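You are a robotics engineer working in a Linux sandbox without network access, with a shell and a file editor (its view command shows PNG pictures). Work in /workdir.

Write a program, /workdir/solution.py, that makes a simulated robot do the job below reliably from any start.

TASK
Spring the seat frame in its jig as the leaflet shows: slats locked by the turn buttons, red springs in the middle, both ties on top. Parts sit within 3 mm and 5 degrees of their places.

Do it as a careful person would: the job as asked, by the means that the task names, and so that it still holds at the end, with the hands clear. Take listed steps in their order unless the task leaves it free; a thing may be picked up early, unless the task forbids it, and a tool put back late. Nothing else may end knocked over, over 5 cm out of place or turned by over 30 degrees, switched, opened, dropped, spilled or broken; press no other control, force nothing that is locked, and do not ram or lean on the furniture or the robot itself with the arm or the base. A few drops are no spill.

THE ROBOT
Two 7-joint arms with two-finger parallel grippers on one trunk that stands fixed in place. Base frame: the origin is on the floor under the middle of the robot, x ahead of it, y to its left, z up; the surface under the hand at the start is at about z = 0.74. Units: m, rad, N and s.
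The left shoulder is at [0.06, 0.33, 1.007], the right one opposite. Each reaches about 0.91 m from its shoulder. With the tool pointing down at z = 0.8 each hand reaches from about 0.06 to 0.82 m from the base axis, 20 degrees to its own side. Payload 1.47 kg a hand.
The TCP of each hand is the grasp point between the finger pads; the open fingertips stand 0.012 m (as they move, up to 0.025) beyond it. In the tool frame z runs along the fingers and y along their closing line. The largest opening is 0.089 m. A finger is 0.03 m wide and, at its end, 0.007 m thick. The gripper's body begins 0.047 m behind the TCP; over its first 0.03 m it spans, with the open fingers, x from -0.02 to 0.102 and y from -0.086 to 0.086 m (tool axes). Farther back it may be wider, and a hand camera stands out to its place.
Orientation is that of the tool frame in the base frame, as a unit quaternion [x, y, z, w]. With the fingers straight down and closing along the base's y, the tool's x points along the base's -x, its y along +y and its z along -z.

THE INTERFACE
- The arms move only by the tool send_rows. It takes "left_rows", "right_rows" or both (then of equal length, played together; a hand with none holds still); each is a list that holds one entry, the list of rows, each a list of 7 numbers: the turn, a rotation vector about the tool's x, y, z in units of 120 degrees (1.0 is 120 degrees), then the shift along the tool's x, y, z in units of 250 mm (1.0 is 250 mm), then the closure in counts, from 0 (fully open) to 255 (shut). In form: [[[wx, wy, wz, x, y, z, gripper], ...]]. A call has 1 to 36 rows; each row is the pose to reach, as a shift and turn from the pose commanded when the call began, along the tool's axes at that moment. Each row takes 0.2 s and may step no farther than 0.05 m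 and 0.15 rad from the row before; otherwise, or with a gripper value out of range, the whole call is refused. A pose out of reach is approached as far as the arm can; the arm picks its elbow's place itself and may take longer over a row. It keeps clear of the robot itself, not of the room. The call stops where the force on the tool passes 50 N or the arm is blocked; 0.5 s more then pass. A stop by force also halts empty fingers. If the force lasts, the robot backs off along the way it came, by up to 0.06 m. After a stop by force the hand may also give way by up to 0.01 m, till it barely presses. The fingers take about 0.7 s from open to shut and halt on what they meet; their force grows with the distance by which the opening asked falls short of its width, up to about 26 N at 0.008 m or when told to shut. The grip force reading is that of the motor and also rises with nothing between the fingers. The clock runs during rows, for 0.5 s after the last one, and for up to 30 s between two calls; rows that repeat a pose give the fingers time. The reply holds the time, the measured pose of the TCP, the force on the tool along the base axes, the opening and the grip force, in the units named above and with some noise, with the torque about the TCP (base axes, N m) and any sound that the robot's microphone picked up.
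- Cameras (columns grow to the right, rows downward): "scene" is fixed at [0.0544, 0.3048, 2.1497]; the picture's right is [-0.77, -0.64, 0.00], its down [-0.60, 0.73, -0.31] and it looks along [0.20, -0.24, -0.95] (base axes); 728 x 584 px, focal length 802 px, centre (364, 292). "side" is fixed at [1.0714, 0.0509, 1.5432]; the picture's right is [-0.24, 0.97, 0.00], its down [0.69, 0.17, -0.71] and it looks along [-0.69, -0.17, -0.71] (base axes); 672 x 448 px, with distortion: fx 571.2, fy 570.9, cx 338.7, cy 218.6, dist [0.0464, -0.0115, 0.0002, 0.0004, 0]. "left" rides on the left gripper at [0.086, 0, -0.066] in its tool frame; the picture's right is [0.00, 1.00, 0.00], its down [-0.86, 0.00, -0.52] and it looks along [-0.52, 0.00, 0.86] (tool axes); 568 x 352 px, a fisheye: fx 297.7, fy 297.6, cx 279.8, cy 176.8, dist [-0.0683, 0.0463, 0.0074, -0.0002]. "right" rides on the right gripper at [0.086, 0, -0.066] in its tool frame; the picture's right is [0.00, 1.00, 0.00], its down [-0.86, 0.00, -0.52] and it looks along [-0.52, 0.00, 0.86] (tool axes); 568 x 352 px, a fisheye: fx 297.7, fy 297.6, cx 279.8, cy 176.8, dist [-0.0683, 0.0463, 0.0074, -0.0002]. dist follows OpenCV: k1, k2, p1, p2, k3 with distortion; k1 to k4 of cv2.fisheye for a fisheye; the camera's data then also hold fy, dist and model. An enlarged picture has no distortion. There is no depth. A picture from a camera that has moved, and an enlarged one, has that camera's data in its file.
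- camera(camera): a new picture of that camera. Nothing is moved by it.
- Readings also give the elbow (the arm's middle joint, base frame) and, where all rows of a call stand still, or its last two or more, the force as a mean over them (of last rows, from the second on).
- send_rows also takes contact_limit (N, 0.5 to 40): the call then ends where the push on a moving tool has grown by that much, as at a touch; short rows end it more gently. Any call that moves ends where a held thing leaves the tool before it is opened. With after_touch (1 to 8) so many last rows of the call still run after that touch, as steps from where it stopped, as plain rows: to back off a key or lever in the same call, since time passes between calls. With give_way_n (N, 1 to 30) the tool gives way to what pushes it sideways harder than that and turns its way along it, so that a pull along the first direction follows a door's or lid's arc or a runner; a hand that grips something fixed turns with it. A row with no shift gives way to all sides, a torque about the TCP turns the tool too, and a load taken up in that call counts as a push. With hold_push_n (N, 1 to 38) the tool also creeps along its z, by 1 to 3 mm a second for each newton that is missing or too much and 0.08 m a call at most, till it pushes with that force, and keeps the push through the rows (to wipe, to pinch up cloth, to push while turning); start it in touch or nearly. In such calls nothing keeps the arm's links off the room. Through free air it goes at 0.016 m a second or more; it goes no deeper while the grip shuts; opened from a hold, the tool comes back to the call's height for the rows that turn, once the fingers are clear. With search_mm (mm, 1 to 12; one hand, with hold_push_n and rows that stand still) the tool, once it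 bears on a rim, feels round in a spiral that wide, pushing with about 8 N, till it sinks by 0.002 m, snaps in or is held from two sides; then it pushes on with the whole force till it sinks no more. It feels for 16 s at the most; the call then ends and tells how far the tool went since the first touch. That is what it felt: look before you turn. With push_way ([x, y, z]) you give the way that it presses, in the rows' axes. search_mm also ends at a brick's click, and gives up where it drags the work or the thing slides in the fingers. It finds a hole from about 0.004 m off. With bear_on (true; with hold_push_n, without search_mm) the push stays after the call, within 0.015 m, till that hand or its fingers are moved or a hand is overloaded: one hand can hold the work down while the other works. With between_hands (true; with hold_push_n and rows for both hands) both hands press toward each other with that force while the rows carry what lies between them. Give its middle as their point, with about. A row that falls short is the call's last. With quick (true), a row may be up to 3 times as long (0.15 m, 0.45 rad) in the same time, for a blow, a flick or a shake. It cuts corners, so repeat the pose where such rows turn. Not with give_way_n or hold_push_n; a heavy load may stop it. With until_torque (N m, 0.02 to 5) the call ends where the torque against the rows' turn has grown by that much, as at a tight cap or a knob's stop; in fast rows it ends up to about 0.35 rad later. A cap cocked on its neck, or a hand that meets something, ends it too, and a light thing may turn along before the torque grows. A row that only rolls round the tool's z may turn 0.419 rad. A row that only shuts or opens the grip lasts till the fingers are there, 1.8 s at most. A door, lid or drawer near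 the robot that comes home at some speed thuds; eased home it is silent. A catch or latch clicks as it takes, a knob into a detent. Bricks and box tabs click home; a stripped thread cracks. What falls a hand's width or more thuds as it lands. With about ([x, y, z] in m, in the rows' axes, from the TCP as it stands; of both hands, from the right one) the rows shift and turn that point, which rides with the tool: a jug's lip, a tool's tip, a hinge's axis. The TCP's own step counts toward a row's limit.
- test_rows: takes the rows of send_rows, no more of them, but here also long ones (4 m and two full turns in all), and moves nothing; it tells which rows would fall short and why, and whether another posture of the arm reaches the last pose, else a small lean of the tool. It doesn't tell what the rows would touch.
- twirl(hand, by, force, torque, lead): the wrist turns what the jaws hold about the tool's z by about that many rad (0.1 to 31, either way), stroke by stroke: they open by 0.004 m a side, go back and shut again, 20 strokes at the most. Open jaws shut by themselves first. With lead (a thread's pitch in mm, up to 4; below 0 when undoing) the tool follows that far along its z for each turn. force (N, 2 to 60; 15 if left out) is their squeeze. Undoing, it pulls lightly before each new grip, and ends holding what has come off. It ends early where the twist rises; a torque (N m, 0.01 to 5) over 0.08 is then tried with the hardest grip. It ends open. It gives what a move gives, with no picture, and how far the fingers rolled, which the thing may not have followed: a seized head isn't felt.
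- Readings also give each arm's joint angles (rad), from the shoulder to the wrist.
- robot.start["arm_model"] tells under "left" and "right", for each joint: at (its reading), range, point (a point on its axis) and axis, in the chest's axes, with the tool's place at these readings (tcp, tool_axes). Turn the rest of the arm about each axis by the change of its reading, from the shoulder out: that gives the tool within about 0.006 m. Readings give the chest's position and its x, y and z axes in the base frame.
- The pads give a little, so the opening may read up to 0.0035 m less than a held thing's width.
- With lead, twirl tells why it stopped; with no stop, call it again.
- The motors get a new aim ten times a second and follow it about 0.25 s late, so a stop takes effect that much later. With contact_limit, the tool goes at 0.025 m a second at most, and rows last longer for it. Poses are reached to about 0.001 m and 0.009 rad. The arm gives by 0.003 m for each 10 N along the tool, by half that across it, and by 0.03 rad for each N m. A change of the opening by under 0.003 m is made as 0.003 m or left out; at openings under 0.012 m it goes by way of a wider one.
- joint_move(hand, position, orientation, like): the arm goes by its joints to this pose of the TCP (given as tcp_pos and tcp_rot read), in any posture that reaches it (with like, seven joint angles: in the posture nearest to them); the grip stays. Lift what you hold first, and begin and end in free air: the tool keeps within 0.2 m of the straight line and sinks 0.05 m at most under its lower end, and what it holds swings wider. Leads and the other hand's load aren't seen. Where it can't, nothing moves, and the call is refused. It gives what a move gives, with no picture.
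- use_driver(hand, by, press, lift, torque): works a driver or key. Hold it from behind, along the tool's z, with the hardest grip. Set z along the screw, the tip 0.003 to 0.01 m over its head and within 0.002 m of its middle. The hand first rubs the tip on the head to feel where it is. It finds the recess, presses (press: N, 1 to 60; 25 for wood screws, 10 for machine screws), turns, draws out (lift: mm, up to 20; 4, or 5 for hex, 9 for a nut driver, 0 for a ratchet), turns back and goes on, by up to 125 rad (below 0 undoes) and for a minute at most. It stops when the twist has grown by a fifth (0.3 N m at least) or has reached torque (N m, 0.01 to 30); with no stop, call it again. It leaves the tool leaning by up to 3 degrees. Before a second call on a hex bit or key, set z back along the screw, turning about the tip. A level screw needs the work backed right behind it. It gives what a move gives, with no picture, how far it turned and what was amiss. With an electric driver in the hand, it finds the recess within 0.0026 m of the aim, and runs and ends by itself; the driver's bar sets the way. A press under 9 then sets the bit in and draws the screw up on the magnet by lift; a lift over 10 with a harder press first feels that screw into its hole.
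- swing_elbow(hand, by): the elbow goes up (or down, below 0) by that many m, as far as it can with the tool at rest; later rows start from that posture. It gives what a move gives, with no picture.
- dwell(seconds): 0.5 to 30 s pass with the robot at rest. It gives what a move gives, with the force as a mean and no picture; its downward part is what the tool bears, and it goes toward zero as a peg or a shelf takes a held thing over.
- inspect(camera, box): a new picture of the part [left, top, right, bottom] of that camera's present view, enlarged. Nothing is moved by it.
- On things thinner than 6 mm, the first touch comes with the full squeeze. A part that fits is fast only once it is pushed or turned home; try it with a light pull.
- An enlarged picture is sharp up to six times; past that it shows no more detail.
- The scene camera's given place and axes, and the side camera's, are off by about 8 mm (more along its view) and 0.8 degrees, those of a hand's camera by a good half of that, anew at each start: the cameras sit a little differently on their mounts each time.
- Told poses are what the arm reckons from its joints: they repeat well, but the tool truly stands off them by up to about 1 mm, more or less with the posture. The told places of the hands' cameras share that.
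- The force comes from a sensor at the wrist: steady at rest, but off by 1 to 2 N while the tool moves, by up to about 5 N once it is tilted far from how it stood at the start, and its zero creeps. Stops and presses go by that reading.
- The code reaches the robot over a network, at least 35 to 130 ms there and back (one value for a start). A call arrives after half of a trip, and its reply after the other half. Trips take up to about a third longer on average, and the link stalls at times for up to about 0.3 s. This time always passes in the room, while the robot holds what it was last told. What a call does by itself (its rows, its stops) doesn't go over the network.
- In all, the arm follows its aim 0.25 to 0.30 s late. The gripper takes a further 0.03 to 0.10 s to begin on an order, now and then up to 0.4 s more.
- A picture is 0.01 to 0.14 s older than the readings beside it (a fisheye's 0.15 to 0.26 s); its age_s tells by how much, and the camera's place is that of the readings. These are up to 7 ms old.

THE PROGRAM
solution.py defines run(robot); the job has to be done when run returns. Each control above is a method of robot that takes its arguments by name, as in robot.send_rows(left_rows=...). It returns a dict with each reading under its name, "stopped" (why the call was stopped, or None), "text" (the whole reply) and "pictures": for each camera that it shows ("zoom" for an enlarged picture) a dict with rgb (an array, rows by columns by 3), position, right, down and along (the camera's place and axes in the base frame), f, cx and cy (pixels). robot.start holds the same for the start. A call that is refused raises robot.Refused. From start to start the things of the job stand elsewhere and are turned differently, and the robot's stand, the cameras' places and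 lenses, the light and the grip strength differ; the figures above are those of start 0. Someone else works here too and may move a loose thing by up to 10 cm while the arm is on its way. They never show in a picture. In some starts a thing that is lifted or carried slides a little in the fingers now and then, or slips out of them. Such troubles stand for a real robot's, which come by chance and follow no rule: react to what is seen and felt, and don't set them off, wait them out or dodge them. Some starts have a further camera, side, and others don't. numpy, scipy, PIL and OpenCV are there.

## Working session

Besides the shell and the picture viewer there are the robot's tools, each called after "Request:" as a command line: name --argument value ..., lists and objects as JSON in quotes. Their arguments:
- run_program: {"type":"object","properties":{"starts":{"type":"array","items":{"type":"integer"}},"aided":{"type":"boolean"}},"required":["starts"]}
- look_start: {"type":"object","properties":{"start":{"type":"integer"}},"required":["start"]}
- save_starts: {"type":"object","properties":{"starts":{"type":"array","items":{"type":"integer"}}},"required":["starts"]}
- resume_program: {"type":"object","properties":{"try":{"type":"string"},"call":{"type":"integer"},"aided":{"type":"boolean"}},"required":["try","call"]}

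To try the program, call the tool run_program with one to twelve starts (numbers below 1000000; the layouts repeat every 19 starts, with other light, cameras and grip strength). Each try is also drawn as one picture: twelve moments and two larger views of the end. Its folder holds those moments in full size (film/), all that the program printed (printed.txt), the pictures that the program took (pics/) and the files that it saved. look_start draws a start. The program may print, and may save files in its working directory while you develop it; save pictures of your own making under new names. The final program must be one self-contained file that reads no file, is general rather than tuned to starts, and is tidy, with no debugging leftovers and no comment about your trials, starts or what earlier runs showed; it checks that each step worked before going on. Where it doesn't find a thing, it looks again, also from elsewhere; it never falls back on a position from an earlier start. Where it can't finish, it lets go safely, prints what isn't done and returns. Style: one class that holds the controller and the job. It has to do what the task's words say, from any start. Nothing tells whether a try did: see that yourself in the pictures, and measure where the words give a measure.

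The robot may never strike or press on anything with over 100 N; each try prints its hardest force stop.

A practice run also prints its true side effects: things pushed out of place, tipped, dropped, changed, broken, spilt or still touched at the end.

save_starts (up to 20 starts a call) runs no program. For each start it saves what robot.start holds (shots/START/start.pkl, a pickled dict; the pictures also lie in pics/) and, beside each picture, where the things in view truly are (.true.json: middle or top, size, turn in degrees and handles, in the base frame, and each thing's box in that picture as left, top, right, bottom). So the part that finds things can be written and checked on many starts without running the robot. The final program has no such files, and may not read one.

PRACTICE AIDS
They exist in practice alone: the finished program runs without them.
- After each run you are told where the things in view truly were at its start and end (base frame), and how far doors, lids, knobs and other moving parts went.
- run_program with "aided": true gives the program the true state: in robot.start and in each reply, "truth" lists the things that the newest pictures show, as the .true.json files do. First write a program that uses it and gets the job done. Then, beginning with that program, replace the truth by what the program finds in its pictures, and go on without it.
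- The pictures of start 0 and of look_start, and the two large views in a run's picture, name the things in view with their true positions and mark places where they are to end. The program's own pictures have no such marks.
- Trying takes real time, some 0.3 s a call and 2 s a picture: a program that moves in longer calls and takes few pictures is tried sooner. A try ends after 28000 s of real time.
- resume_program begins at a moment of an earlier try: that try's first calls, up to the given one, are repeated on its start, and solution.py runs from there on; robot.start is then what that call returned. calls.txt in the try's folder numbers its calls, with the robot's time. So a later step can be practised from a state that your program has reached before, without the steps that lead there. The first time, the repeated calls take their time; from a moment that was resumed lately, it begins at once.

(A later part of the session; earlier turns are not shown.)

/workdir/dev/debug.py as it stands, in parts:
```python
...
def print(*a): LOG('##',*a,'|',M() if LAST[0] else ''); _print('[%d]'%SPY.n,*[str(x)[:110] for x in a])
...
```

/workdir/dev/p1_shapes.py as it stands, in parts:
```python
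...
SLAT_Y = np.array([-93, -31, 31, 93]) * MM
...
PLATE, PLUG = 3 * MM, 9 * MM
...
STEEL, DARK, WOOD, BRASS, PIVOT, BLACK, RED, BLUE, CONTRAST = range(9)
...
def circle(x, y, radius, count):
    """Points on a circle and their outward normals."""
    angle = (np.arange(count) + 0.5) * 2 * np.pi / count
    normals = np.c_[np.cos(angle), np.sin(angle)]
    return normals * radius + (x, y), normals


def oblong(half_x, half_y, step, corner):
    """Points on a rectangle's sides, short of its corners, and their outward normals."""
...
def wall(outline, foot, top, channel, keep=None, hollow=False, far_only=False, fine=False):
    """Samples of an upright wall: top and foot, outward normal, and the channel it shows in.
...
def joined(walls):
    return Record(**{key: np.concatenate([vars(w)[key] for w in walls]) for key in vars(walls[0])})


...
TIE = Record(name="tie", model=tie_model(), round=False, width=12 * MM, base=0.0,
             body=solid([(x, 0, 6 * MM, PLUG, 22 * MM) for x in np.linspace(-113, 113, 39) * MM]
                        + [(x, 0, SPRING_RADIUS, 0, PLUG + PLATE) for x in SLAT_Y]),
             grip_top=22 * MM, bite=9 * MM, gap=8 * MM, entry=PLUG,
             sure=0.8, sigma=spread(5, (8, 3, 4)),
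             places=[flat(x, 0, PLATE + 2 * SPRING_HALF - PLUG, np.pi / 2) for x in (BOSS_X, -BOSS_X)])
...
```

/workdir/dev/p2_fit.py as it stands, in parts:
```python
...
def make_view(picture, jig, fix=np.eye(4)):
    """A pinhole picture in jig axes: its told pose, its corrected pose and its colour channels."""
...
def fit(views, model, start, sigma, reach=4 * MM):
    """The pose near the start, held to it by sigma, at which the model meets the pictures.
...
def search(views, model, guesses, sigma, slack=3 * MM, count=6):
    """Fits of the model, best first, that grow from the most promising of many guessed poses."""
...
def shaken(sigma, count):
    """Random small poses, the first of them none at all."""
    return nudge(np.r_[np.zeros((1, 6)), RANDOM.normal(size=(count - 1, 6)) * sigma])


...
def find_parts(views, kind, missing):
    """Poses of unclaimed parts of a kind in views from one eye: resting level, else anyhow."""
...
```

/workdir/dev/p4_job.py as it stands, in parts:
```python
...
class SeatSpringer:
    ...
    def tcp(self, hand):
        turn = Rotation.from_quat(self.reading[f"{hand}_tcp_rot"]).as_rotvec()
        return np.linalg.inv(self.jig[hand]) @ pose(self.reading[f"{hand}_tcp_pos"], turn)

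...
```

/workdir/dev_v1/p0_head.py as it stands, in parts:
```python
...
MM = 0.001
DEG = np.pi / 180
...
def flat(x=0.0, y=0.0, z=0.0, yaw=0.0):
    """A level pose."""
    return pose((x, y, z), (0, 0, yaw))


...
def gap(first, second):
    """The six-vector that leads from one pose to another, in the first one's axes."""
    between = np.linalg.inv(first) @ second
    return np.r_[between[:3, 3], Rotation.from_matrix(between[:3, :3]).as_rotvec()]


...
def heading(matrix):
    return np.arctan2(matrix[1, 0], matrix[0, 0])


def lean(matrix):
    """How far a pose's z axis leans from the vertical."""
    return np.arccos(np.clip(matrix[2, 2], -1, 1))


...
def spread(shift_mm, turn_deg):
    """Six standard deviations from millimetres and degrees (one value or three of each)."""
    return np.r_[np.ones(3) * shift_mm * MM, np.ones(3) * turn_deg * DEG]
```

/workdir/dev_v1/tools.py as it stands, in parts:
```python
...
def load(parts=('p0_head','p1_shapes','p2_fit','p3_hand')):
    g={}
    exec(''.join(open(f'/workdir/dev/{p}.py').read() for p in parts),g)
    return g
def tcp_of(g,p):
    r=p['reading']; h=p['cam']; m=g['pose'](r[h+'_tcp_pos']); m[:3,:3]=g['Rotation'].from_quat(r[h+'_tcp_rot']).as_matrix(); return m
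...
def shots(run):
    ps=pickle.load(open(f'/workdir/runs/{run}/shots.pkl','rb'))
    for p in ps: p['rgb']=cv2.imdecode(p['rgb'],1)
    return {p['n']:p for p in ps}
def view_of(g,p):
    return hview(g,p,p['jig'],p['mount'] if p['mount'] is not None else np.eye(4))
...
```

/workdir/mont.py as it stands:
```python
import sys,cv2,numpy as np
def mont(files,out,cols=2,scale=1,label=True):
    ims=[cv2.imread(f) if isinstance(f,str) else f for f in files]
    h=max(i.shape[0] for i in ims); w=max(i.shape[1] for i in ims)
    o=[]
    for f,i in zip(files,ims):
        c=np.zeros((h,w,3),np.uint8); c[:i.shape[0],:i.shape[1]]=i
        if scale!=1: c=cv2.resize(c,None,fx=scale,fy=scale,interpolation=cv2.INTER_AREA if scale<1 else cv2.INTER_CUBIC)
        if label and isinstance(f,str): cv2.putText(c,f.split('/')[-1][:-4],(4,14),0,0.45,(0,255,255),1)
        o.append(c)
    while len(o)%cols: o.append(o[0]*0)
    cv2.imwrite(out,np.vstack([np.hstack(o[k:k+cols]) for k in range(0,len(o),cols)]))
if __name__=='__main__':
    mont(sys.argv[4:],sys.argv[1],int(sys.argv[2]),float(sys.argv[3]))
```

```bash
cd /workdir && sed -n 280,362p dev/p4_job.py; cat dev/debug.py; cat dev/tools.py; cat dev/summ.py; cat dev/v8.py; ls runs
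```

```text
            self.jig["scene"] = self.jig["scene"] @ fit(views, model, found.pose, spread(15, 0.8)).pose

    def calibrate(self, hand):
        """Finds the hand camera's true mount and the frame's place from all round the frame."""
        model, sightings, mount, frame = self.fixture_model(), [], np.eye(4), np.eye(4)
        for x, z, yaw, pitch in ((-0.04, 0.115, 180, 30), (0, 0.135, 190, 0), (0, 0.135, 100, 0), (0, 0.135, 15, 0)):
            view = self.look_from(hand, x, 0, z, SIDE[hand] * yaw * DEG, pitch * DEG)
            view.pose = view.told @ mount
            guesses = frame @ shaken(spread((8, 8, 5) if sightings else (18, 18, 6), (0.4, 0.4, 0.8)), 6000)
            found = search([view], model, guesses, spread(8, 1), count=3)[0]
            if merit(found) > 0.6:
                sightings.append((view, fit([view], model, found.pose, spread(8, 1), 2 * MM)))
                mount, frame = solve_mount(sightings)
        if len(sightings) < 3:
            raise Setback(f"the {hand} camera can't make out the frame")
        self.mount[hand], self.jig[hand] = mount, self.jig[hand] @ frame

    def outlooks(self):
        """Sets of views of the work place: from overhead, then farther afield, then by hand."""
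        yield self.overhead([(-0.03, y) for y in (-0.39, -0.13, 0.13, 0.39)])
        yield self.overhead([(-0.03, -0.7), (-0.03, 0.7), (0.28, -0.4), (0.28, 0.4)])
        for hand, y in product(SIDE, (0.42, 0.22, 0.02)):
            yield [self.look_from(hand, -0.1, y * SIDE[hand], 0.22, np.pi, 30 * DEG)]

    def survey(self, wanted):
        """Brings the list of parts up to date; looks on from elsewhere while wanted ones are missing."""
        for hand in SIDE:
            self.park(hand)
        outlooks = self.outlooks()
        views = next(outlooks)
        for kind in reversed(KINDS):
            self.parts = [part for part in self.parts if part.kind is not kind or self.still_there(views, part)]
            self.discover(views, kind)
        if not any(part.kind.round and is_seated(part) for part in self.parts):
            for index, known in enumerate(self.buttons):
                angle = button_angle(views, index)
                if angle is not None and abs(angle - known) > 20 * DEG:
                    self.buttons[index] = angle
        while self.missing(wanted) and (views := next(outlooks, None)) is not None:
            self.discover(views, wanted)
        if not self.rests:
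            self.rests = [carry(flat(*part.pose[:2, 3], BOARD + 8 * MM, heading(part.pose)), RESTS)
                          for part in self.parts if part.kind is SLAT]

    def discover(self, views, kind):
        """Adds the missing parts of a kind that these views show."""
        if views and self.missing(kind):
            for view in views:
                view.taken[:] = 0
            for part in self.parts:
                claim(views, part.kind.model, part.pose)
            self.parts += [Part(kind, matrix) for matrix in find_parts(views, kind, self.missing(kind))]

    def still_there(self, views, part):
        """Whether a known part is where it was, as far as these views can tell."""
        if is_seated(part) and self.covered(part):
            return True
        found = fit(views, part.kind.model, part.pose, spread((3, 3, 0.5), (1, 1, 5)))
        return found.seen < 0.5 or (found.match > FAIR_MATCH and apart(part.pose, found.pose) < 4.5 * MM)

    # ------------------------------------------------------------ the state of the job

    def missing(self, kind):
        return len(kind.places) - sum(part.kind is kind for part in self.parts)

    def filled(self, kind, place):
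        return any(part.kind is kind and sits_at(part, place) for part in self.parts)

    def empty_places(self, kind):
        return [place for place in kind.places if not self.filled(kind, place)]

    def open_buttons(self):
        return [index for index, angle in enumerate(self.buttons) if angle < LOCKED]

    def covered(self, part):
        """Whether a part is hidden from above by another one, or is a slat locked in."""
        if part.kind is SLAT and not self.open_buttons():
            return True
        for other in self.parts:
            body = carry(other.pose, other.kind.body)
            nearest = np.linalg.norm(body[:, :2] - part.pose[:2, 3], axis=1).min()
            if other.pose[2, 3] > part.pose[2, 3] + 15 * MM and nearest < 15 * MM:
                return True


# ================= development harness =================
import pickle, time, traceback
class Spy:
    def __init__(s, robot):
        s._r=robot; s.start=robot.start; s.Refused=robot.Refused; s.pics=[]; s.job=None; s.n=0; s.truth=None; s.maxf=0
    def __getattr__(s, name):
        f=getattr(s._r,name)
        def g(**kw):
            r=f(**kw); s.n+=1
            if name in('inspect','camera'):
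                p=dict(list(r['pictures'].values())[0]); c=kw['camera']; j=s.job
                s.truth=r.get('truth')
                p.update(cam=c,n=s.n,truth=s.truth,jig=j.jig[c].copy(),mount=j.mount.get(c),reading={k:v for k,v in j.reading.items() if k not in('pictures','arm_model','truth')},
                    parts=[(q.kind.name,q.pose.copy()) for q in j.parts],buttons=list(j.buttons),load=j.load and (j.load.part.kind.name,j.load.held.copy()))
                p['rgb']=cv2.imencode('.jpg',np.ascontiguousarray(p['rgb']),[cv2.IMWRITE_JPEG_QUALITY,96])[1]
                s.pics.append(p)
            elif r.get('stopped') and 'as much as was asked' not in r['stopped']: LOG('STOP',r['stopped'][:150])
            return r
        return g
LINES=[]
def LOG(*a): LINES.append('[%d %ds] '%(SPY.n,SPY.job.reading['t'])+' '.join(str(x) for x in a))
def P(m): return '(%.1f %.1f %.1f y%.1f t%.1f)'%(*(m[:3,3]*1e3),heading(m)/DEG,lean(m)/DEG)
def V(x): return '['+' '.join('%.1f'%(v*1e3) for v in x)+']'
def after(name,fn,owner=SeatSpringer):
    f=getattr(owner,name)
    def g(s,*a,**k):
        r=f(s,*a,**k); fn(s,r,*a,**k); return r
    setattr(owner,name,g)
def before(name,fn):
    f=getattr(SeatSpringer,name)
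    def g(s,*a,**k):
        fn(s,*a,**k); return f(s,*a,**k)
    setattr(SeatSpringer,name,g)
_search=search; LAST=[None]
def search(*a,**k):
    r=_search(*a,**k); LAST[0]=r; return r
def M(): return ' '.join('%.2f'%merit(f) for f in LAST[0][:2])+' seen %.2f'%LAST[0][0].seen
after('find_frame',lambda s,r:LOG('frame',P(s.jig['scene']),M()))
after('calibrate',lambda s,r,h:LOG('cal',h,V(gap(np.eye(4),s.mount[h])),P(s.jig[h]),M()))
after('survey',lambda s,r,k:LOG('survey',k.name,'missing',[s.missing(k) for k in KINDS],'buttons',[round(b/DEG) for b in s.buttons],'; '.join(p.kind.name[:3]+P(p.pose) for p in s.parts if not is_seated(p))))
before('pick',lambda s,h,p:LOG('PICK',h,p.kind.name,P(p.pose)))
after('pick',lambda s,r,h,p:LOG('  gripped w',s.opening(h),'held',s.load and V(s.load.held[:3,3])))
after('locate',lambda s,r,v,p,g:LOG('  locate',P(r),'moved',V(gap(g[0],r)),M()))
after('local_frame',lambda s,r,*a,**k:LOG('  frame',V(gap(np.eye(4),r))))
after('settle',lambda s,r,h,t:LOG('  settle',V(gap(s.tcp(h),t))))
after('approach',lambda s,r,h,t,sl:LOG('  approach',r,V(gap(s.tcp(h),t)),'F',s.reading[h+'_contact_force'],'j7',s.reading[h+'_joint angles'][6],'str %.3f'%np.linalg.norm(s.arm(h,s.tcp(h)))))
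before('install',lambda s,p:LOG(' install',P(p)))
after('free_spot',lambda s,r,*a:LOG(' aside',P(r),'slant %.0f'%(slant(s.load.held)/DEG)))
before('measure_load',lambda s,v:setattr(s,'_h',s.load.held))
after('measure_load',lambda s,r,v:LOG('  load',r,'moved',V(gap(s._h,s.load.held)),M()))
after('release',lambda s,r:LOG('  released',P(s.parts[-1].pose)))
before('turn_button',lambda s,i:LOG('BUTTON',i))
after('read_button',lambda s,r,h,i:LOG('  button',h,'%.1f'%(s.buttons[i]/DEG),M()))
_print=print
def print(*a): LOG('##',*a,'|',M() if LAST[0] else ''); _print('[%d]'%SPY.n,*[str(x)[:110] for x in a])
_still=SeatSpringer.still_there
def still_there(s,views,p):
    r=_still(s,views,p)
    if not r:
        f=fit(views,p.kind.model,p.pose,spread((3,3,0.5),(1,1,5))); LOG('  forgot',p.kind.name,P(p.pose),'%.2f/%.1f'%(f.match,apart(p.pose,f.pose)*1e3))
    return r
SeatSpringer.still_there=still_there
def run(robot):
    global SPY
    SPY=Spy(robot); SPY.job=job=SeatSpringer(SPY); t0=time.process_time()
    try: job.run()
    except Exception: LINES.append(traceback.format_exc()); _print(traceback.format_exc()[-600:])
    finally:
        LOG('cpu',round(time.process_time()-t0))
        open('log.txt','w').write('\n'.join(LINES)+'\n'); pickle.dump(SPY.pics,open('shots.pkl','wb'))
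import pickle,numpy as np,cv2,sys,glob,importlib,time
sys.path.insert(0,'/workdir')
from mont import mont
np.set_printoptions(suppress=True,linewidth=200,precision=2)
def load(parts=('p0_head','p1_shapes','p2_fit','p3_hand')):
    g={}
    exec(''.join(open(f'/workdir/dev/{p}.py').read() for p in parts),g)
    return g
def tcp_of(g,p):
    r=p['reading']; h=p['cam']; m=g['pose'](r[h+'_tcp_pos']); m[:3,:3]=g['Rotation'].from_quat(r[h+'_tcp_rot']).as_matrix(); return m
def hview(g,p,jig,fix=np.eye(4),margin=6):
    v=g['make_view'](p,jig,fix)
    if p['cam'] in('left','right'): g['hide_hand'](v,np.linalg.inv(jig)@tcp_of(g,p),p['reading'][p['cam']+'_grip_width'],margin)
    return v
def draw(g,view,items,scale=1.3,gain=1.2):
    im=cv2.resize(np.clip(view.rgb[:,:,::-1]*gain,0,255).astype(np.uint8),None,fx=scale,fy=scale,interpolation=cv2.INTER_CUBIC)
    m=cv2.resize(view.hidden,None,fx=scale,fy=scale)>0
    im[m]=np.clip(im[m].astype(int)+[40,0,40],0,255)
    for model,T in items:
        p=g['probe'](view,model,T,0.0012)
        if p is None: continue
        ok=(abs(p.miss)<np.maximum(0.0006,p.pixel))&(p.strength>7)
        for q,o in zip(p.pixels,ok):
            cv2.circle(im,tuple(int(round(x)) for x in ((q+.5)*scale-.5)*16),18,(0,255,0) if o else (255,0,255),-1,cv2.LINE_AA,4)
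    return im
STARTS=(0,1,3,5,7,8,9,10,14,17); BADLEFT=(3,8,10,17)
def shots(run):
    ps=pickle.load(open(f'/workdir/runs/{run}/shots.pkl','rb'))
    for p in ps: p['rgb']=cv2.imdecode(p['rgb'],1)
    return {p['n']:p for p in ps}
def view_of(g,p):
    return hview(g,p,p['jig'],p['mount'] if p['mount'] is not None else np.eye(4))
def kind_of(g,name): return [k for k in g['KINDS'] if k.name==name][0]
import sys,re,glob
for d in sorted(glob.glob(f'/workdir/runs/{sys.argv[1]}_start*'),key=lambda d:int(d.split('start')[-1])):
    L=open(d+'/log.txt').read().split('\n'); ev=[]; err={}; tgt=None; kind=None
    for l in L:
        if 'PICK' in l: kind=l.split()[4]; tgt=None
        if ' install' in l: tgt=[float(x) for x in re.search(r'\((\S+) (\S+) (\S+)',l).groups()]
        if 'released' in l and tgt:
            p=[float(x) for x in re.search(r'\((\S+) (\S+) (\S+)',l).groups()]
            err.setdefault(kind,[]).append(((p[0]-tgt[0])**2+(p[1]-tgt[1])**2)**.5)
        if '##' in l or 'forgot' in l or 'STOP' in l or 'Traceback' in l: ev.append(l[:140])
    print(d.split('/')[-1],{k:'%.1f/%.1f'%(sum(v)/len(v),max(v)) for k,v in err.items()},'asides',sum(' aside' in l for l in L),L[-2])
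    for e in ev[:int(sys.argv[2]) if len(sys.argv)>2 else 12]: print('    ',e)
from tools import *
import re
g=load(); globals().update(g); k=TIE
def model(discfine,ribfine,black=True):
    w=[wall(circle(x,0,26*MM,n),PLUG,PLUG+PLATE,c,keep=lambda p:abs(p[:,1])>9*MM,fine=c==CONTRAST and discfine) for x in SLAT_Y for c,n in ((BLACK,24),(CONTRAST,36)) if black or c==CONTRAST]
    w.append(wall(oblong(118*MM,5.7*MM,8*MM,2*MM),21.7*MM,21.7*MM,CONTRAST,fine=ribfine))
    return joined(w)
data=[]
for run in ('013_start14','013_start9','013_start0','013_start5','013_start6','011_start7'):
    S=shots(run); ns=[]
    L=open(f'../runs/{run}/log.txt').read().split('\n')
    for l in L:
        if 'PICK right tie' in l:
            n0=int(l[1:].split()[0]); ns.append(min(n for n in S if n>n0))
    for n in ns[:4 if '14' in run else 1]:
        p=S[n]; v=view_of(g,p); tcp=np.linalg.inv(p['jig'])@tcp_of(g,p)
        data.append((run[4:],v,min([m for nm,m in p['parts'] if nm=='tie'],key=lambda m:np.linalg.norm(m[:2,3]-tcp[:2,3]))))
print([d[0] for d in data])
for name,m,slack,count,direct in (('blackonly',model(1,1),3,4,0),('blackonly+d',model(1,1),3,4,1),('disc',model(0,1),3,4,0),('disc+rib',model(0,0),3,4,0),('disc+rib s2',model(0,0),2,4,0),('disc+rib s1.5',model(0,0),1.5,4,0),('disc+rib s2 c8',model(0,0),2,8,0),('noblack s2',model(0,0,0),2,4,0)):
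    o=[]; t=time.time()
    for run,v,T in data:
        r=[]
        for rep in range(3):
            fs=search([v],m,T@shaken(spread((4,4,7),(6,4,2)),6000),k.sigma,slack*MM,count)
            if direct: fs.append(fit([v],m,T,k.sigma,6*MM))
            r.append(max(merit(f) for f in fs))
        o.append('%.2f-%.2f'%(min(r),max(r)))
    print('%-15s'%name,*o,'%.2fs'%((time.time()-t)/3/len(data)))
002_start1
003_start1
004_start7
005_start1
006_start1
007_start1
008_start0
008_start1
008_start10
008_start14
008_start17
008_start3
008_start5
008_start7
008_start8
008_start9
009_start0
010_start2
011_start0
011_start16
011_start3
011_start7
012_start16
013_start0
013_start14
013_start16
013_start3
013_start4
013_start5
013_start6
013_start9
```

```bash
cd /workdir/dev && cat > v9.py <<'E'
from tools import *
import re
g=load(); globals().update(g); k=TIE
def model(n=36,rib=True,black=False,cont=True,fine=False):
    w=[]
    for x in SLAT_Y:
        if black: w.append(wall(circle(x,0,26*MM,24 if cont else 36),PLUG,PLUG+PLATE,BLACK,keep=lambda p:abs(p[:,1])>9*MM))
        if cont: w.append(wall(circle(x,0,26*MM,n),PLUG,PLUG+PLATE,CONTRAST,keep=lambda p:abs(p[:,1])>9*MM,fine=fine))
    if rib: w.append(wall(oblong(118*MM,5.7*MM,8*MM,2*MM),21.7*MM,21.7*MM,CONTRAST,fine=fine))
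    return joined(w)
MODELS=dict(black=model(rib=False,black=True,cont=False),cont=model(),contnorib=model(rib=False),mix=model(black=True,fine=True))
def groups(S):
    out=[];cur=[]
    for n in sorted(S):
        p=S[n]
        if p['cam']=='scene' and p['rgb'].shape[0]!=584 or (p['cam']=='scene' and n>6):
            if cur and n!=cur[-1]+1: out.append(cur); cur=[]
            cur.append(n)
    if cur: out.append(cur)
    return [c[:4] for c in out if len(c)>=4]
if __name__=='__main__':
  for run in sys.argv[1:]:
    S=shots(run); G=groups(S)
    for grp in (G[0],G[-2],G[-1]):
        print(run,grp[0],[('%.0f %.0f %.0f'%tuple(m[:3,3]*1e3)) for nm,m in S[grp[0]]['parts'] if nm=='tie'])
        for name,m in MODELS.items():
            views=[make_view(S[n],S[n]['jig']) for n in grp]
            TIE.model=m; t=time.time()
            ps=find_parts(views,TIE,3)
            o=[]
            for v in views: v.taken[:]=0
            for T in ps:
                f=fit(views,m,T,TIE.sigma,2*MM); o.append('(%.1f %.1f %.1f y%.1f t%.1f) %.2f'%(*(T[:3,3]*1e3),heading(T)/DEG,lean(T)/DEG,f.match))
            print('   %-10s'%name,*o,'%.1fs'%(time.time()-t))
E
nproc; (python3 v9.py 013_start14 > /tmp/a1 & python3 v9.py 013_start0 > /tmp/a2 & python3 v9.py 013_start4 > /tmp/a3 & python3 v9.py 013_start6 >/tmp/a4; wait); cat /tmp/a1 /tmp/a2 /tmp/a3 /tmp/a4
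```

```text
2
Still running in the background as job /tmp/bash_jobs.1000/73aa0e741b80 (pid 3348).
```

```bash
cat /tmp/a1 /tmp/a2 /tmp/a3 /tmp/a4; top -bn1 | head -15; free -m
```

```text
top - 01:53:23 up  2:39,  0 users,  load average: 11.81, 10.23, 5.95
Tasks: 87 total, 5 running, 82 sleep, 0 d-sleep, 0 stopped, 0 zombie
%Cpu(s): 97.7 us,  2.3 sy,  0.0 ni,  0.0 id,  0.0 wa,  0.0 hi,  0.0 si,  0.0 st 
MiB Mem :   3984.7 total,   1543.0 free,   2311.2 used,    360.3 buff/cache     
MiB Swap:      0.0 total,      0.0 free,      0.0 used.   1673.5 avail Mem 

  PID USER      PR  NI    VIRT    RES    SHR S  %CPU  %MEM     TIME+ COMMAND
 3354 agent     20   0 1126244 659872  56716 R  64.4  16.2   4:54.33 python3.13
 3355 agent     20   0  977648 510700  56768 R  54.5  12.5   4:53.50 python3.13
 3356 agent     20   0  983168 516232  56720 R  44.6  12.7   4:54.77 python3.13
 3353 agent     20   0 1011116 544656  56724 R  39.6  13.3   4:52.81 python3.13
    1 root      10 -10   65652  13688   9928 S   0.0   0.3   0:36.32 process_a+
    2 root      20   0       0      0      0 S   0.0   0.0   0:00.00 kthreadd
    3 root      20   0       0      0      0 S   0.0   0.0   0:00.00 pool_work+
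    4 root       0 -20       0      0      0 I   0.0   0.0   0:00.00 kworker/R+
               total        used        free      shared  buff/cache   available
Mem:            3984        2311        1543          13         360        1673
Swap:              0           0           0
```

```bash
kill -- -$(cat /tmp/bash_jobs.1000/73aa0e741b80/pid); sleep 1; cd /workdir/dev; export OMP_NUM_THREADS=1 OPENBLAS_NUM_THREADS=1; (timeout 400 python3 -u v9.py 013_start14 > /tmp/a1 & timeout 400 python3 -u v9.py 013_start0 > /tmp/a2 ; wait); cat /tmp/a1 /tmp/a2
```

```text
013_start14 35 []
   black      (-16.2 395.3 -27.7 y0.2 t5.0) 0.87 (-35.2 -457.5 -33.6 y-0.5 t6.3) 0.74 22.5s
   cont       (-13.5 396.1 -35.2 y-0.1 t2.1) 0.95 (-34.7 -458.3 -35.4 y-0.4 t4.0) 0.85 (-21.7 216.6 71.9 y-2.9 t28.1) 0.61 46.7s
   contnorib  (-14.3 395.2 -32.8 y-0.0 t5.2) 0.98 (-34.7 -458.6 -35.8 y-0.1 t5.8) 0.87 (-15.0 218.7 44.2 y-1.4 t22.8) 0.69 26.8s
   mix        (-13.7 396.0 -35.4 y180.0 t2.3) 0.83 (-34.1 -460.1 -38.2 y0.1 t5.5) 0.72 16.9s
013_start14 420 ['-42 -0 68']
   black      (-41.5 -1.4 62.9 y-90.6 t2.2) 0.78 (-33.9 -460.9 -39.0 y179.9 t5.7) 0.72 23.0s
   cont       (-41.4 -1.1 64.1 y89.4 t1.5) 0.95 (45.5 -1.4 -23.4 y89.7 t9.1) 0.68 (-32.5 -464.6 -45.8 y-179.3 t4.1) 0.90 47.2s
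   contnorib  (-41.2 -1.1 63.8 y89.5 t1.8) 0.92 (42.3 -0.2 61.9 y89.5 t7.5) 0.96 (47.3 -1.2 -7.4 y86.7 t13.4) 0.68 44.5s
   mix        (-40.9 -1.5 62.3 y89.4 t1.8) 0.88 (-34.2 -459.9 -37.7 y0.0 t5.4) 0.69 (38.1 -3.5 58.3 y90.6 t24.3) 0.53 18.9s
013_start14 431 ['-42 -0 68']
   black      (-41.9 -1.1 64.2 y89.5 t2.7) 0.74 (-34.3 -460.0 -37.5 y-0.2 t5.7) 0.76 26.8s
   cont       (-41.4 -1.1 64.3 y89.5 t1.5) 0.93 (45.4 -1.4 -23.5 y89.6 t9.6) 0.66 (-33.7 -461.2 -40.0 y0.2 t4.3) 0.92 48.9s
   contnorib  (-41.3 -1.1 64.3 y89.5 t1.9) 0.90 (40.6 3.1 73.7 y91.4 t16.5) 0.78 (-34.9 -458.3 -34.9 y-0.1 t5.7) 0.87 39.3s
   mix        (-41.0 -1.5 62.4 y-90.6 t1.9) 0.86 (-33.8 -461.0 -39.6 y-179.8 t5.3) 0.72 (45.1 -3.9 32.6 y88.7 t27.7) 0.52 17.7s
013_start0 35 []
   black      (-57.6 -433.2 -31.9 y161.6 t1.0) 0.86 (-17.9 395.9 -22.7 y0.0 t2.9) 0.80 23.0s
   cont       (-56.5 -435.9 -36.1 y161.7 t1.3) 0.96 (-12.6 396.5 -36.8 y-0.0 t4.1) 0.91 (13.4 218.3 -30.7 y4.3 t8.4) 0.56 31.4s
   contnorib  (-58.5 -431.0 -28.2 y161.4 t0.6) 0.93 (-14.7 395.0 -31.5 y0.0 t4.7) 0.91 (-33.5 243.9 96.7 y2.9 t32.6) 0.66 27.1s
   mix        (-55.7 -437.6 -39.1 y161.9 t1.2) 0.93 (-15.0 395.2 -30.8 y-180.0 t3.4) 0.81 (37.8 302.2 -41.4 y178.9 t19.2) 0.46 11.4s
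013_start0 584 ['42 -0 68', '-41 0 69']
   black      (42.9 -2.2 64.7 y-90.2 t0.7) 0.78 (-36.5 -3.8 58.8 y90.2 t6.1) 0.57 23.6s
   cont       (-39.6 -1.6 64.2 y90.3 t0.6) 0.86 (43.7 -3.1 62.7 y89.6 t0.8) 0.84 (-74.7 -11.9 -39.0 y92.2 t5.5) 0.49 30.0s
   contnorib  (42.0 -2.0 67.3 y89.9 t4.6) 0.90 (-40.3 -7.0 -36.2 y90.9 t14.9) 0.61 (37.0 -54.1 4.6 y90.3 t22.2) 0.64 43.7s
   mix        (43.0 -2.5 64.6 y89.7 t0.6) 0.83 (-36.6 -4.7 54.2 y89.9 t2.1) 0.76 19.7s
013_start0 614 ['42 -0 68', '-41 0 69']
   black      (42.1 -1.7 66.7 y-90.1 t1.0) 0.80 (-38.5 -1.7 65.2 y90.6 t4.9) 0.57 25.3s
   cont       (-38.9 -2.4 61.6 y90.2 t1.0) 0.88 (43.3 -2.7 63.8 y89.6 t0.7) 0.84 (-97.3 22.0 53.5 y91.4 t44.1) 0.54 34.1s
   contnorib  (43.8 -2.4 63.5 y89.7 t3.6) 0.89 (-39.9 -0.3 67.3 y90.4 t6.6) 0.80 (-98.0 1.4 24.3 y88.7 t16.6) 0.57 45.4s
   mix        (43.3 -2.8 63.7 y89.6 t0.8) 0.83 (-36.2 -5.1 52.8 y89.8 t2.4) 0.76 20.3s
```

```bash
cd /workdir; ls runs/013_start5 runs/013_start5/film | head -40; grep -n -A14 "PICK .* tie" runs/013_start5/log.txt | cut -c1-170 | head -60
```

```text
runs/013_start5:
calls.txt
film
film.png
log.txt
pics
printed.txt
shots.pkl
solution.py

runs/013_start5/film:
00_0s.png
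01_22s.png
02_53s.png
03_98s.png
04_126s.png
05_160s.png
06_213s.png
07_266s.png
08_333s.png
09_419s.png
10_552s.png
11_651s.png
181:[309 569s] PICK left tie (-10.4 391.6 -16.0 y179.5 t2.9)
182-[312 575s]   locate (-12.3 396.4 -30.0 y-179.9 t0.3) moved [2.5 -5.2 -13.9 -26.1 -36.7 11.2] 0.93 0.93 seen 0.81
183-[314 581s]   approach False [-0.5 -0.0 0.2 -4.1 -2.4 0.9] F [-0.5, -0.1, 0.2] j7 0.005 str 0.450
184-[315 582s]   gripped w 0.012 held [-0.6 0.0 38.0]
185-[315 582s]  install (42.0 0.0 69.0 y90.0 t0.0)
186-[319 591s]   load True moved [0.6 -0.3 0.2 0.6 -0.6 5.3] 0.86 0.69 seen 0.38
187-[319 591s]   frame [0.3 -0.4 0.6 -1.1 -1.0 5.8]
188-[323 596s]   settle [-0.2 -0.1 0.5 5.2 1.9 -6.9]
189-[324 599s]   approach True [0.3 -0.5 1.8 -1.9 -2.4 3.0] F [-0.5, -0.6, 0.5] j7 2.318 str 0.606
190-[328 603s]   frame [0.2 -0.4 0.7 -1.1 -1.0 6.3]
191-[328 603s]   locate (43.2 -0.6 69.0 y-89.4 t0.4) moved [0.4 0.6 -0.4 -5.2 -3.4 1.5] 0.87 0.87 seen 0.67
192-[328 603s]   released (43.0 -0.5 68.3 y-89.8 t0.4)
193:[328 603s] PICK right tie (-15.5 -445.9 -32.8 y12.8 t16.3)
194-[333 616s]   locate (-14.4 -444.5 -31.7 y12.9 t16.5) moved [1.5 1.4 0.6 1.3 -5.7 2.9] 0.61 0.60 seen 0.69
195-[335 621s]   approach False [-0.6 -0.5 -0.0 -0.8 -3.9 -1.3] F [0.3, -0.5, -0.1] j7 -0.763 str 0.475
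196-[336 623s]   gripped w 0.012 held [-0.6 0.0 37.6]
197-[336 623s]  install (-42.0 0.0 69.0 y90.0 t0.0)
198-[340 632s]   load True moved [0.8 0.3 0.0 -0.5 1.4 -0.2] 0.65 0.49 seen 0.36
199-[340 632s]   frame [0.1 -0.3 0.3 -0.3 0.2 5.6]
200-[344 637s]   settle [0.9 0.5 -0.1 -2.1 2.2 1.0]
201-[345 640s]   approach False [-0.4 -0.5 1.4 3.6 -0.6 2.5] F [-0.5, -1.3, 3.7] j7 -0.602 str 0.559
202-[349 644s]   frame [0.2 -0.4 0.3 -0.3 0.3 6.4]
203-[349 644s]   locate (-43.3 -0.3 68.3 y90.1 t1.0) moved [-0.2 2.0 -0.4 -14.0 1.2 -6.6] 0.88 0.88 seen 0.68
204-[349 644s]   released (-43.5 0.4 68.0 y89.7 t1.0)
205-[355 650s] survey tie missing [0, 0, 0, 0] buttons [90, 90, 90, 90] 
206-[355 650s] ## The seat frame is sprung. | 0.88 0.88 seen 0.68
207-[355 650s] cpu 31
```

```bash
cd /workdir/dev && cat > v10.py <<'E'
from v9 import *
for run in sys.argv[1:]:
    S=shots(run)
    L=open(f'../runs/{run}/log.txt').read().split('\n'); kind=None
    for l in L:
        if 'PICK' in l: kind=l.split()[4]
        if kind=='tie' and (' locate' in l or ' load ' in l):
            n=int(l[1:].split()[0]); p=S[n]; v=view_of(g,p); tcp=np.linalg.inv(p['jig'])@tcp_of(g,p)
            if ' load ' in l: T=tcp@p['load'][1]; sg=spread((0.8,0.5,0.8),0.4); tag='held'
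            else:
                T=min([m for nm,m in p['parts'] if nm=='tie'],key=lambda m:np.linalg.norm(m[:2,3]-tcp[:2,3])); sg=TIE.sigma; tag='loc'
            o=[]
            for name,sl in (('black',3),('cont',2)):
                m=MODELS[name]
                if tag=='held': f=fit([v],m,T,sg,3*MM)
                else:
                    f=search([v],m,T@shaken(spread((4,4,7),(6,4,2)),6000),sg,sl*MM,4)[0]; f=fit([v],m,f.pose,sg,2*MM)
                R=f.pose; d=gap(T,R)
                al=[fit([v],m,R@flat(s),sg,2*MM) for s in (-.062,.062)]
                o.append('[%5.1f %5.1f %5.1f|%4.1f %4.1f %4.1f] %.2f*%.2f alias %.2f'%(*(d[:3]*1e3),*(d[3:]/DEG),f.match,f.seen,max(a.own*a.seen for a in al)/(f.own*f.seen)))
            print(run[4:],n,'%-4s'%tag,*o)
E
export OMP_NUM_THREADS=1 OPENBLAS_NUM_THREADS=1; (timeout 400 python3 -u v10.py 013_start14 013_start5 013_start3 013_start4 > /tmp/a1 & timeout 400 python3 -u v10.py 013_start0 013_start9 013_start6 013_start16 > /tmp/a2 ; wait); cat /tmp/a1 /tmp/a2
```

```text
start14 330 loc  [  1.5   0.6   2.8| 2.0 -0.4  0.1] 0.90*0.70 alias 0.83 [  1.5   0.5   2.8| 1.1 -0.5  0.1] 0.86*0.78 alias 0.82
start14 337 held [  0.5  -0.2  -0.2| 0.0  0.1  0.0] 0.70*0.38 alias 0.97 [  0.4  -0.2  -0.1| 0.1  0.0 -0.0] 0.99*0.41 alias 0.89
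start14 343 loc  [  0.2   0.4  -0.6| 0.9 -0.1 -0.2] 0.74*0.64 alias 0.77 [  0.1   0.5  -0.3| 0.8 -0.2 -0.1] 0.91*0.74 alias 0.75
start5 312 loc  [  2.5  -5.2 -14.0|-2.2 -2.1  0.7] 0.80*0.81 alias 0.84 [  2.5  -5.3 -14.0|-1.4 -2.4  0.6] 0.93*0.86 alias 0.81
start5 319 held [  0.6  -0.3   0.1| 0.0 -0.0  0.3] 0.85*0.37 alias 1.03 [  0.6  -0.3   0.1| 0.0 -0.0  0.3] 0.91*0.38 alias 1.05
start5 328 loc  [  0.4   0.5  -0.3|-0.8 -0.1  0.1] 0.81*0.67 alias 0.79 [  0.2   0.6  -0.3| 0.7 -0.2  0.1] 0.87*0.76 alias 0.78
start5 333 loc  [  1.5   1.4   0.6| 0.3 -0.3  0.2] 0.57*0.69 alias 0.82 [  1.4   1.7   0.3| 0.7 -0.1  0.2] 0.84*0.77 alias 0.81
start5 340 held [  0.7   0.2   0.1|-0.0  0.0  0.0] 0.85*0.36 alias 1.03 [  1.0   0.4   0.1|-0.0  0.1  0.0] 0.97*0.37 alias 0.98
start5 349 loc  [ -0.4   2.0  -0.4|-0.9 -0.0 -0.4] 0.75*0.68 alias 0.79 [ -0.0   1.8  -0.1|-0.9 -0.0 -0.3] 0.92*0.76 alias 0.77
start3 362 loc  [ -0.3   0.2   1.1|-0.5 -0.2 -0.1] 0.89*0.71 alias 0.80 [ -0.7   0.4   0.6|-2.4  0.1 -0.2] 0.86*0.78 alias 0.80
start3 369 held [  0.9   0.3  -0.3|-0.0  0.1  0.1] 0.66*0.37 alias 1.07 [  1.3   0.6   0.1|-0.0  0.2 -0.1] 0.97*0.36 alias 0.94
start3 376 held [ -0.1   0.3  -0.5|-0.0  0.1 -0.0] 0.70*0.36 alias 1.00 [  0.0   0.1  -0.5|-0.1  0.2  0.2] 0.89*0.36 alias 0.96
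start3 386 loc  [ -0.1  -0.1  -2.3|-1.5 -0.7  0.0] 0.75*0.68 alias 0.81 [  0.1  -0.1  -2.0| 0.2 -0.6  0.2] 0.99*0.76 alias 0.73
start3 391 loc  [  3.5  -0.4  -5.9|-0.8 -1.1  0.1] 0.87*0.75 alias 0.85 [  3.5  -0.2  -5.9|-0.8 -0.9  0.1] 0.81*0.80 alias 0.87
start3 398 held [ -0.1   0.0   0.1|-0.0  0.0  0.1] 0.66*0.39 alias 1.00 [  0.1  -0.1   0.4| 0.1  0.0  0.2] 0.99*0.41 alias 0.88
start3 404 loc  [  0.1   2.1   0.7|-0.3 -0.3 -0.2] 0.64*0.69 alias 0.82 [ -0.0   1.7  -0.0|-0.3  0.1 -0.1] 0.96*0.77 alias 0.72
start3 413 loc  [  0.5  -0.2  -0.6|-1.8  0.6  0.4] 0.75*0.71 alias 0.82 [  0.4  -0.3  -0.5|-0.2  0.4  0.3] 0.98*0.78 alias 0.77
start4 316 loc  [-22.0   6.2   1.1| 0.0 -0.2  0.6] 0.52*0.78 alias 1.49 [-18.0   4.5   8.7|-4.2 -2.7 -0.9] 0.46*0.84 alias 1.16
start4 324 held [ -0.7   0.4   0.0|-0.0 -0.0  0.1] 0.50*0.34 alias 1.16 [ -0.6   0.5   0.4| 0.0 -0.1  0.1] 0.81*0.39 alias 0.95
start4 333 loc  [ -0.1   2.0  -0.9|-1.5  0.1  0.4] 0.67*0.64 alias 1.29 [  0.3   1.9  -0.2|-0.0  0.0  0.7] 0.81*0.72 alias 1.31
start4 338 loc  [  0.4   0.3  -1.1|-1.2 -0.4 -0.0] 0.82*0.70 alias 0.78 [  0.6   0.4  -0.9|-0.3 -0.3  0.1] 0.83*0.77 alias 0.85
start4 345 held [ -0.0  -0.4   0.0| 0.0 -0.0 -0.1] 0.80*0.36 alias 1.00 [  0.1  -0.5   0.4| 0.1  0.0 -0.2] 0.99*0.39 alias 0.93
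start4 351 loc  [ -0.3   1.5  -0.4|-1.9  0.1  0.5] 0.83*0.63 alias 0.76 [  0.3   1.3   0.9|-0.2 -0.3  0.4] 0.91*0.73 alias 0.80
start0 315 loc  [  2.3  -0.0  -5.1|-1.2 -0.5  0.1] 0.85*0.73 alias 0.84 [  2.4  -0.1  -4.6|-3.3 -0.5  0.0] 0.91*0.79 alias 0.85
start0 322 held [ -0.4   0.5  -0.1|-0.0 -0.1  0.2] 0.80*0.37 alias 1.03 [ -0.3   0.5   0.1| 0.1 -0.1  0.1] 0.95*0.36 alias 1.02
start0 328 loc  [ -0.0  -0.2  -0.1|-1.7  0.0 -0.2] 0.76*0.70 alias 0.85 [ -0.0  -0.2   0.1|-0.3  0.0 -0.1] 0.95*0.77 alias 0.76
start0 333 loc  [  1.6  -2.5   3.2| 0.2 -0.5 -0.1] 0.61*0.71 alias 0.82 [  1.6  -2.7   3.3| 0.5 -0.6 -0.1] 0.88*0.78 alias 0.76
start0 401 loc  [  0.9   1.1   4.4|-0.1  0.6  0.0] 0.62*0.71 alias 0.86 [  1.0   1.3   3.8|-0.4  0.1 -0.3] 0.95*0.80 alias 0.75
start9 324 loc  [  2.0   0.8  -2.1|-1.2 -0.7  0.1] 0.86*0.72 alias 0.83 [  2.1   1.0  -2.0| 0.0 -0.7  0.0] 0.85*0.79 alias 0.81
start9 330 held [  0.5   0.7  -0.0|-0.0  0.1  0.3] 0.77*0.38 alias 1.00 [  0.7   0.7   0.3|-0.1  0.2  0.2] 1.00*0.40 alias 0.89
start9 339 loc  [  1.4  -2.6   1.6|-2.2 -0.2  0.6] 0.63*0.68 alias 0.83 [  0.6  -1.9   0.1|-0.8 -0.2  0.7] 0.90*0.76 alias 0.77
start9 344 loc  [  1.5  -5.1  -6.4|-0.4 -1.0  0.6] 0.49*0.71 alias 0.92 [  1.5  -4.9  -6.7|-0.8 -0.7  0.6] 0.93*0.78 alias 0.87
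start9 351 held [  0.0   0.1   0.2| 0.0 -0.0  0.1] 0.29*0.34 alias 1.00 [  1.4   1.1  -0.3|-0.0  0.2  0.2] 0.91*0.36 alias 0.93
start9 357 loc  [  0.2  -0.8  -2.5|-1.3 -0.6  0.1] 0.71*0.65 alias 0.81 [  0.3  -0.9  -2.2|-0.4 -0.6  0.2] 0.90*0.73 alias 0.78
start6 315 loc  [ -4.9  -1.0  -7.0| 0.5  1.1 -0.2] 0.90*0.72 alias 0.85 [ -5.0  -1.0  -6.8| 1.1  1.0 -0.2] 0.81*0.79 alias 0.85
start6 328 loc  [  5.9   1.5  -9.5|-0.1 -1.6 -0.2] 0.91*0.76 alias 0.87 [  5.9   1.6  -9.5|-1.0 -1.4 -0.3] 0.85*0.82 alias 0.84
start6 335 held [ -0.2   0.7   0.2|-0.0 -0.0  0.3] 0.77*0.39 alias 1.03 [ -0.2   0.8   0.2|-0.1 -0.1  0.3] 0.93*0.43 alias 0.86
start6 341 loc  [ -0.1   0.1  -0.6|-0.4  0.1  0.0] 0.75*0.68 alias 0.79 [  0.1   0.1  -0.2|-0.1  0.1  0.1] 0.93*0.77 alias 0.72
start6 346 loc  [ -0.4  -0.6   0.7| 0.2 -0.2  0.0] 0.62*0.69 alias 0.77 [ -0.3  -0.7   0.7| 2.5 -0.3 -0.2] 0.79*0.76 alias 0.80
start6 353 held [ -1.3   0.5  -0.0|-0.0 -0.0 -0.2] 0.79*0.38 alias 1.00 [ -1.6   0.7  -0.4|-0.1 -0.1 -0.2] 0.93*0.41 alias 0.93
start6 360 loc  [  0.6   2.7  -1.0|-0.2 -0.1  0.3] 0.72*0.67 alias 0.83 [  0.1   2.6   0.0| 0.9  0.3  0.4] 0.91*0.76 alias 0.80
start16 361 loc  [  0.7   0.1   0.7|-0.6 -0.0 -0.1] 0.90*0.71 alias 0.85 [  0.5   0.4   0.4|-0.4  0.2 -0.1] 0.86*0.78 alias 0.82
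start16 368 held [  0.6  -0.6  -0.4| 0.0  0.1 -0.3] 0.83*0.38 alias 1.00 [  0.8  -0.7  -0.4| 0.1  0.1 -0.3] 0.96*0.39 alias 0.97
start16 374 loc  [  0.2   0.4   0.1|-0.3  0.0 -0.0] 0.70*0.68 alias 0.85 [  0.2   0.3   0.1|-0.5  0.1  0.1] 0.93*0.76 alias 0.82
start16 379 loc  [ -0.5  -0.2  -0.8| 0.2  0.2  0.0] 0.83*0.73 alias 0.84 [ -0.5  -0.0  -0.5| 1.8  0.2 -0.0] 0.85*0.81 alias 0.73
start16 386 held [  0.5  -0.8   0.4| 0.0 -0.1  0.4] 0.67*0.38 alias 0.93 [  0.6  -0.8   0.3| 0.1 -0.1  0.2] 0.97*0.39 alias 0.91
start16 395 loc  [ -0.1  -1.8   0.9| 1.1  0.4 -0.2] 0.58*0.64 alias 0.90 [  0.2  -1.5  -0.2| 0.3 -0.2 -0.1] 0.92*0.77 alias 0.77
```

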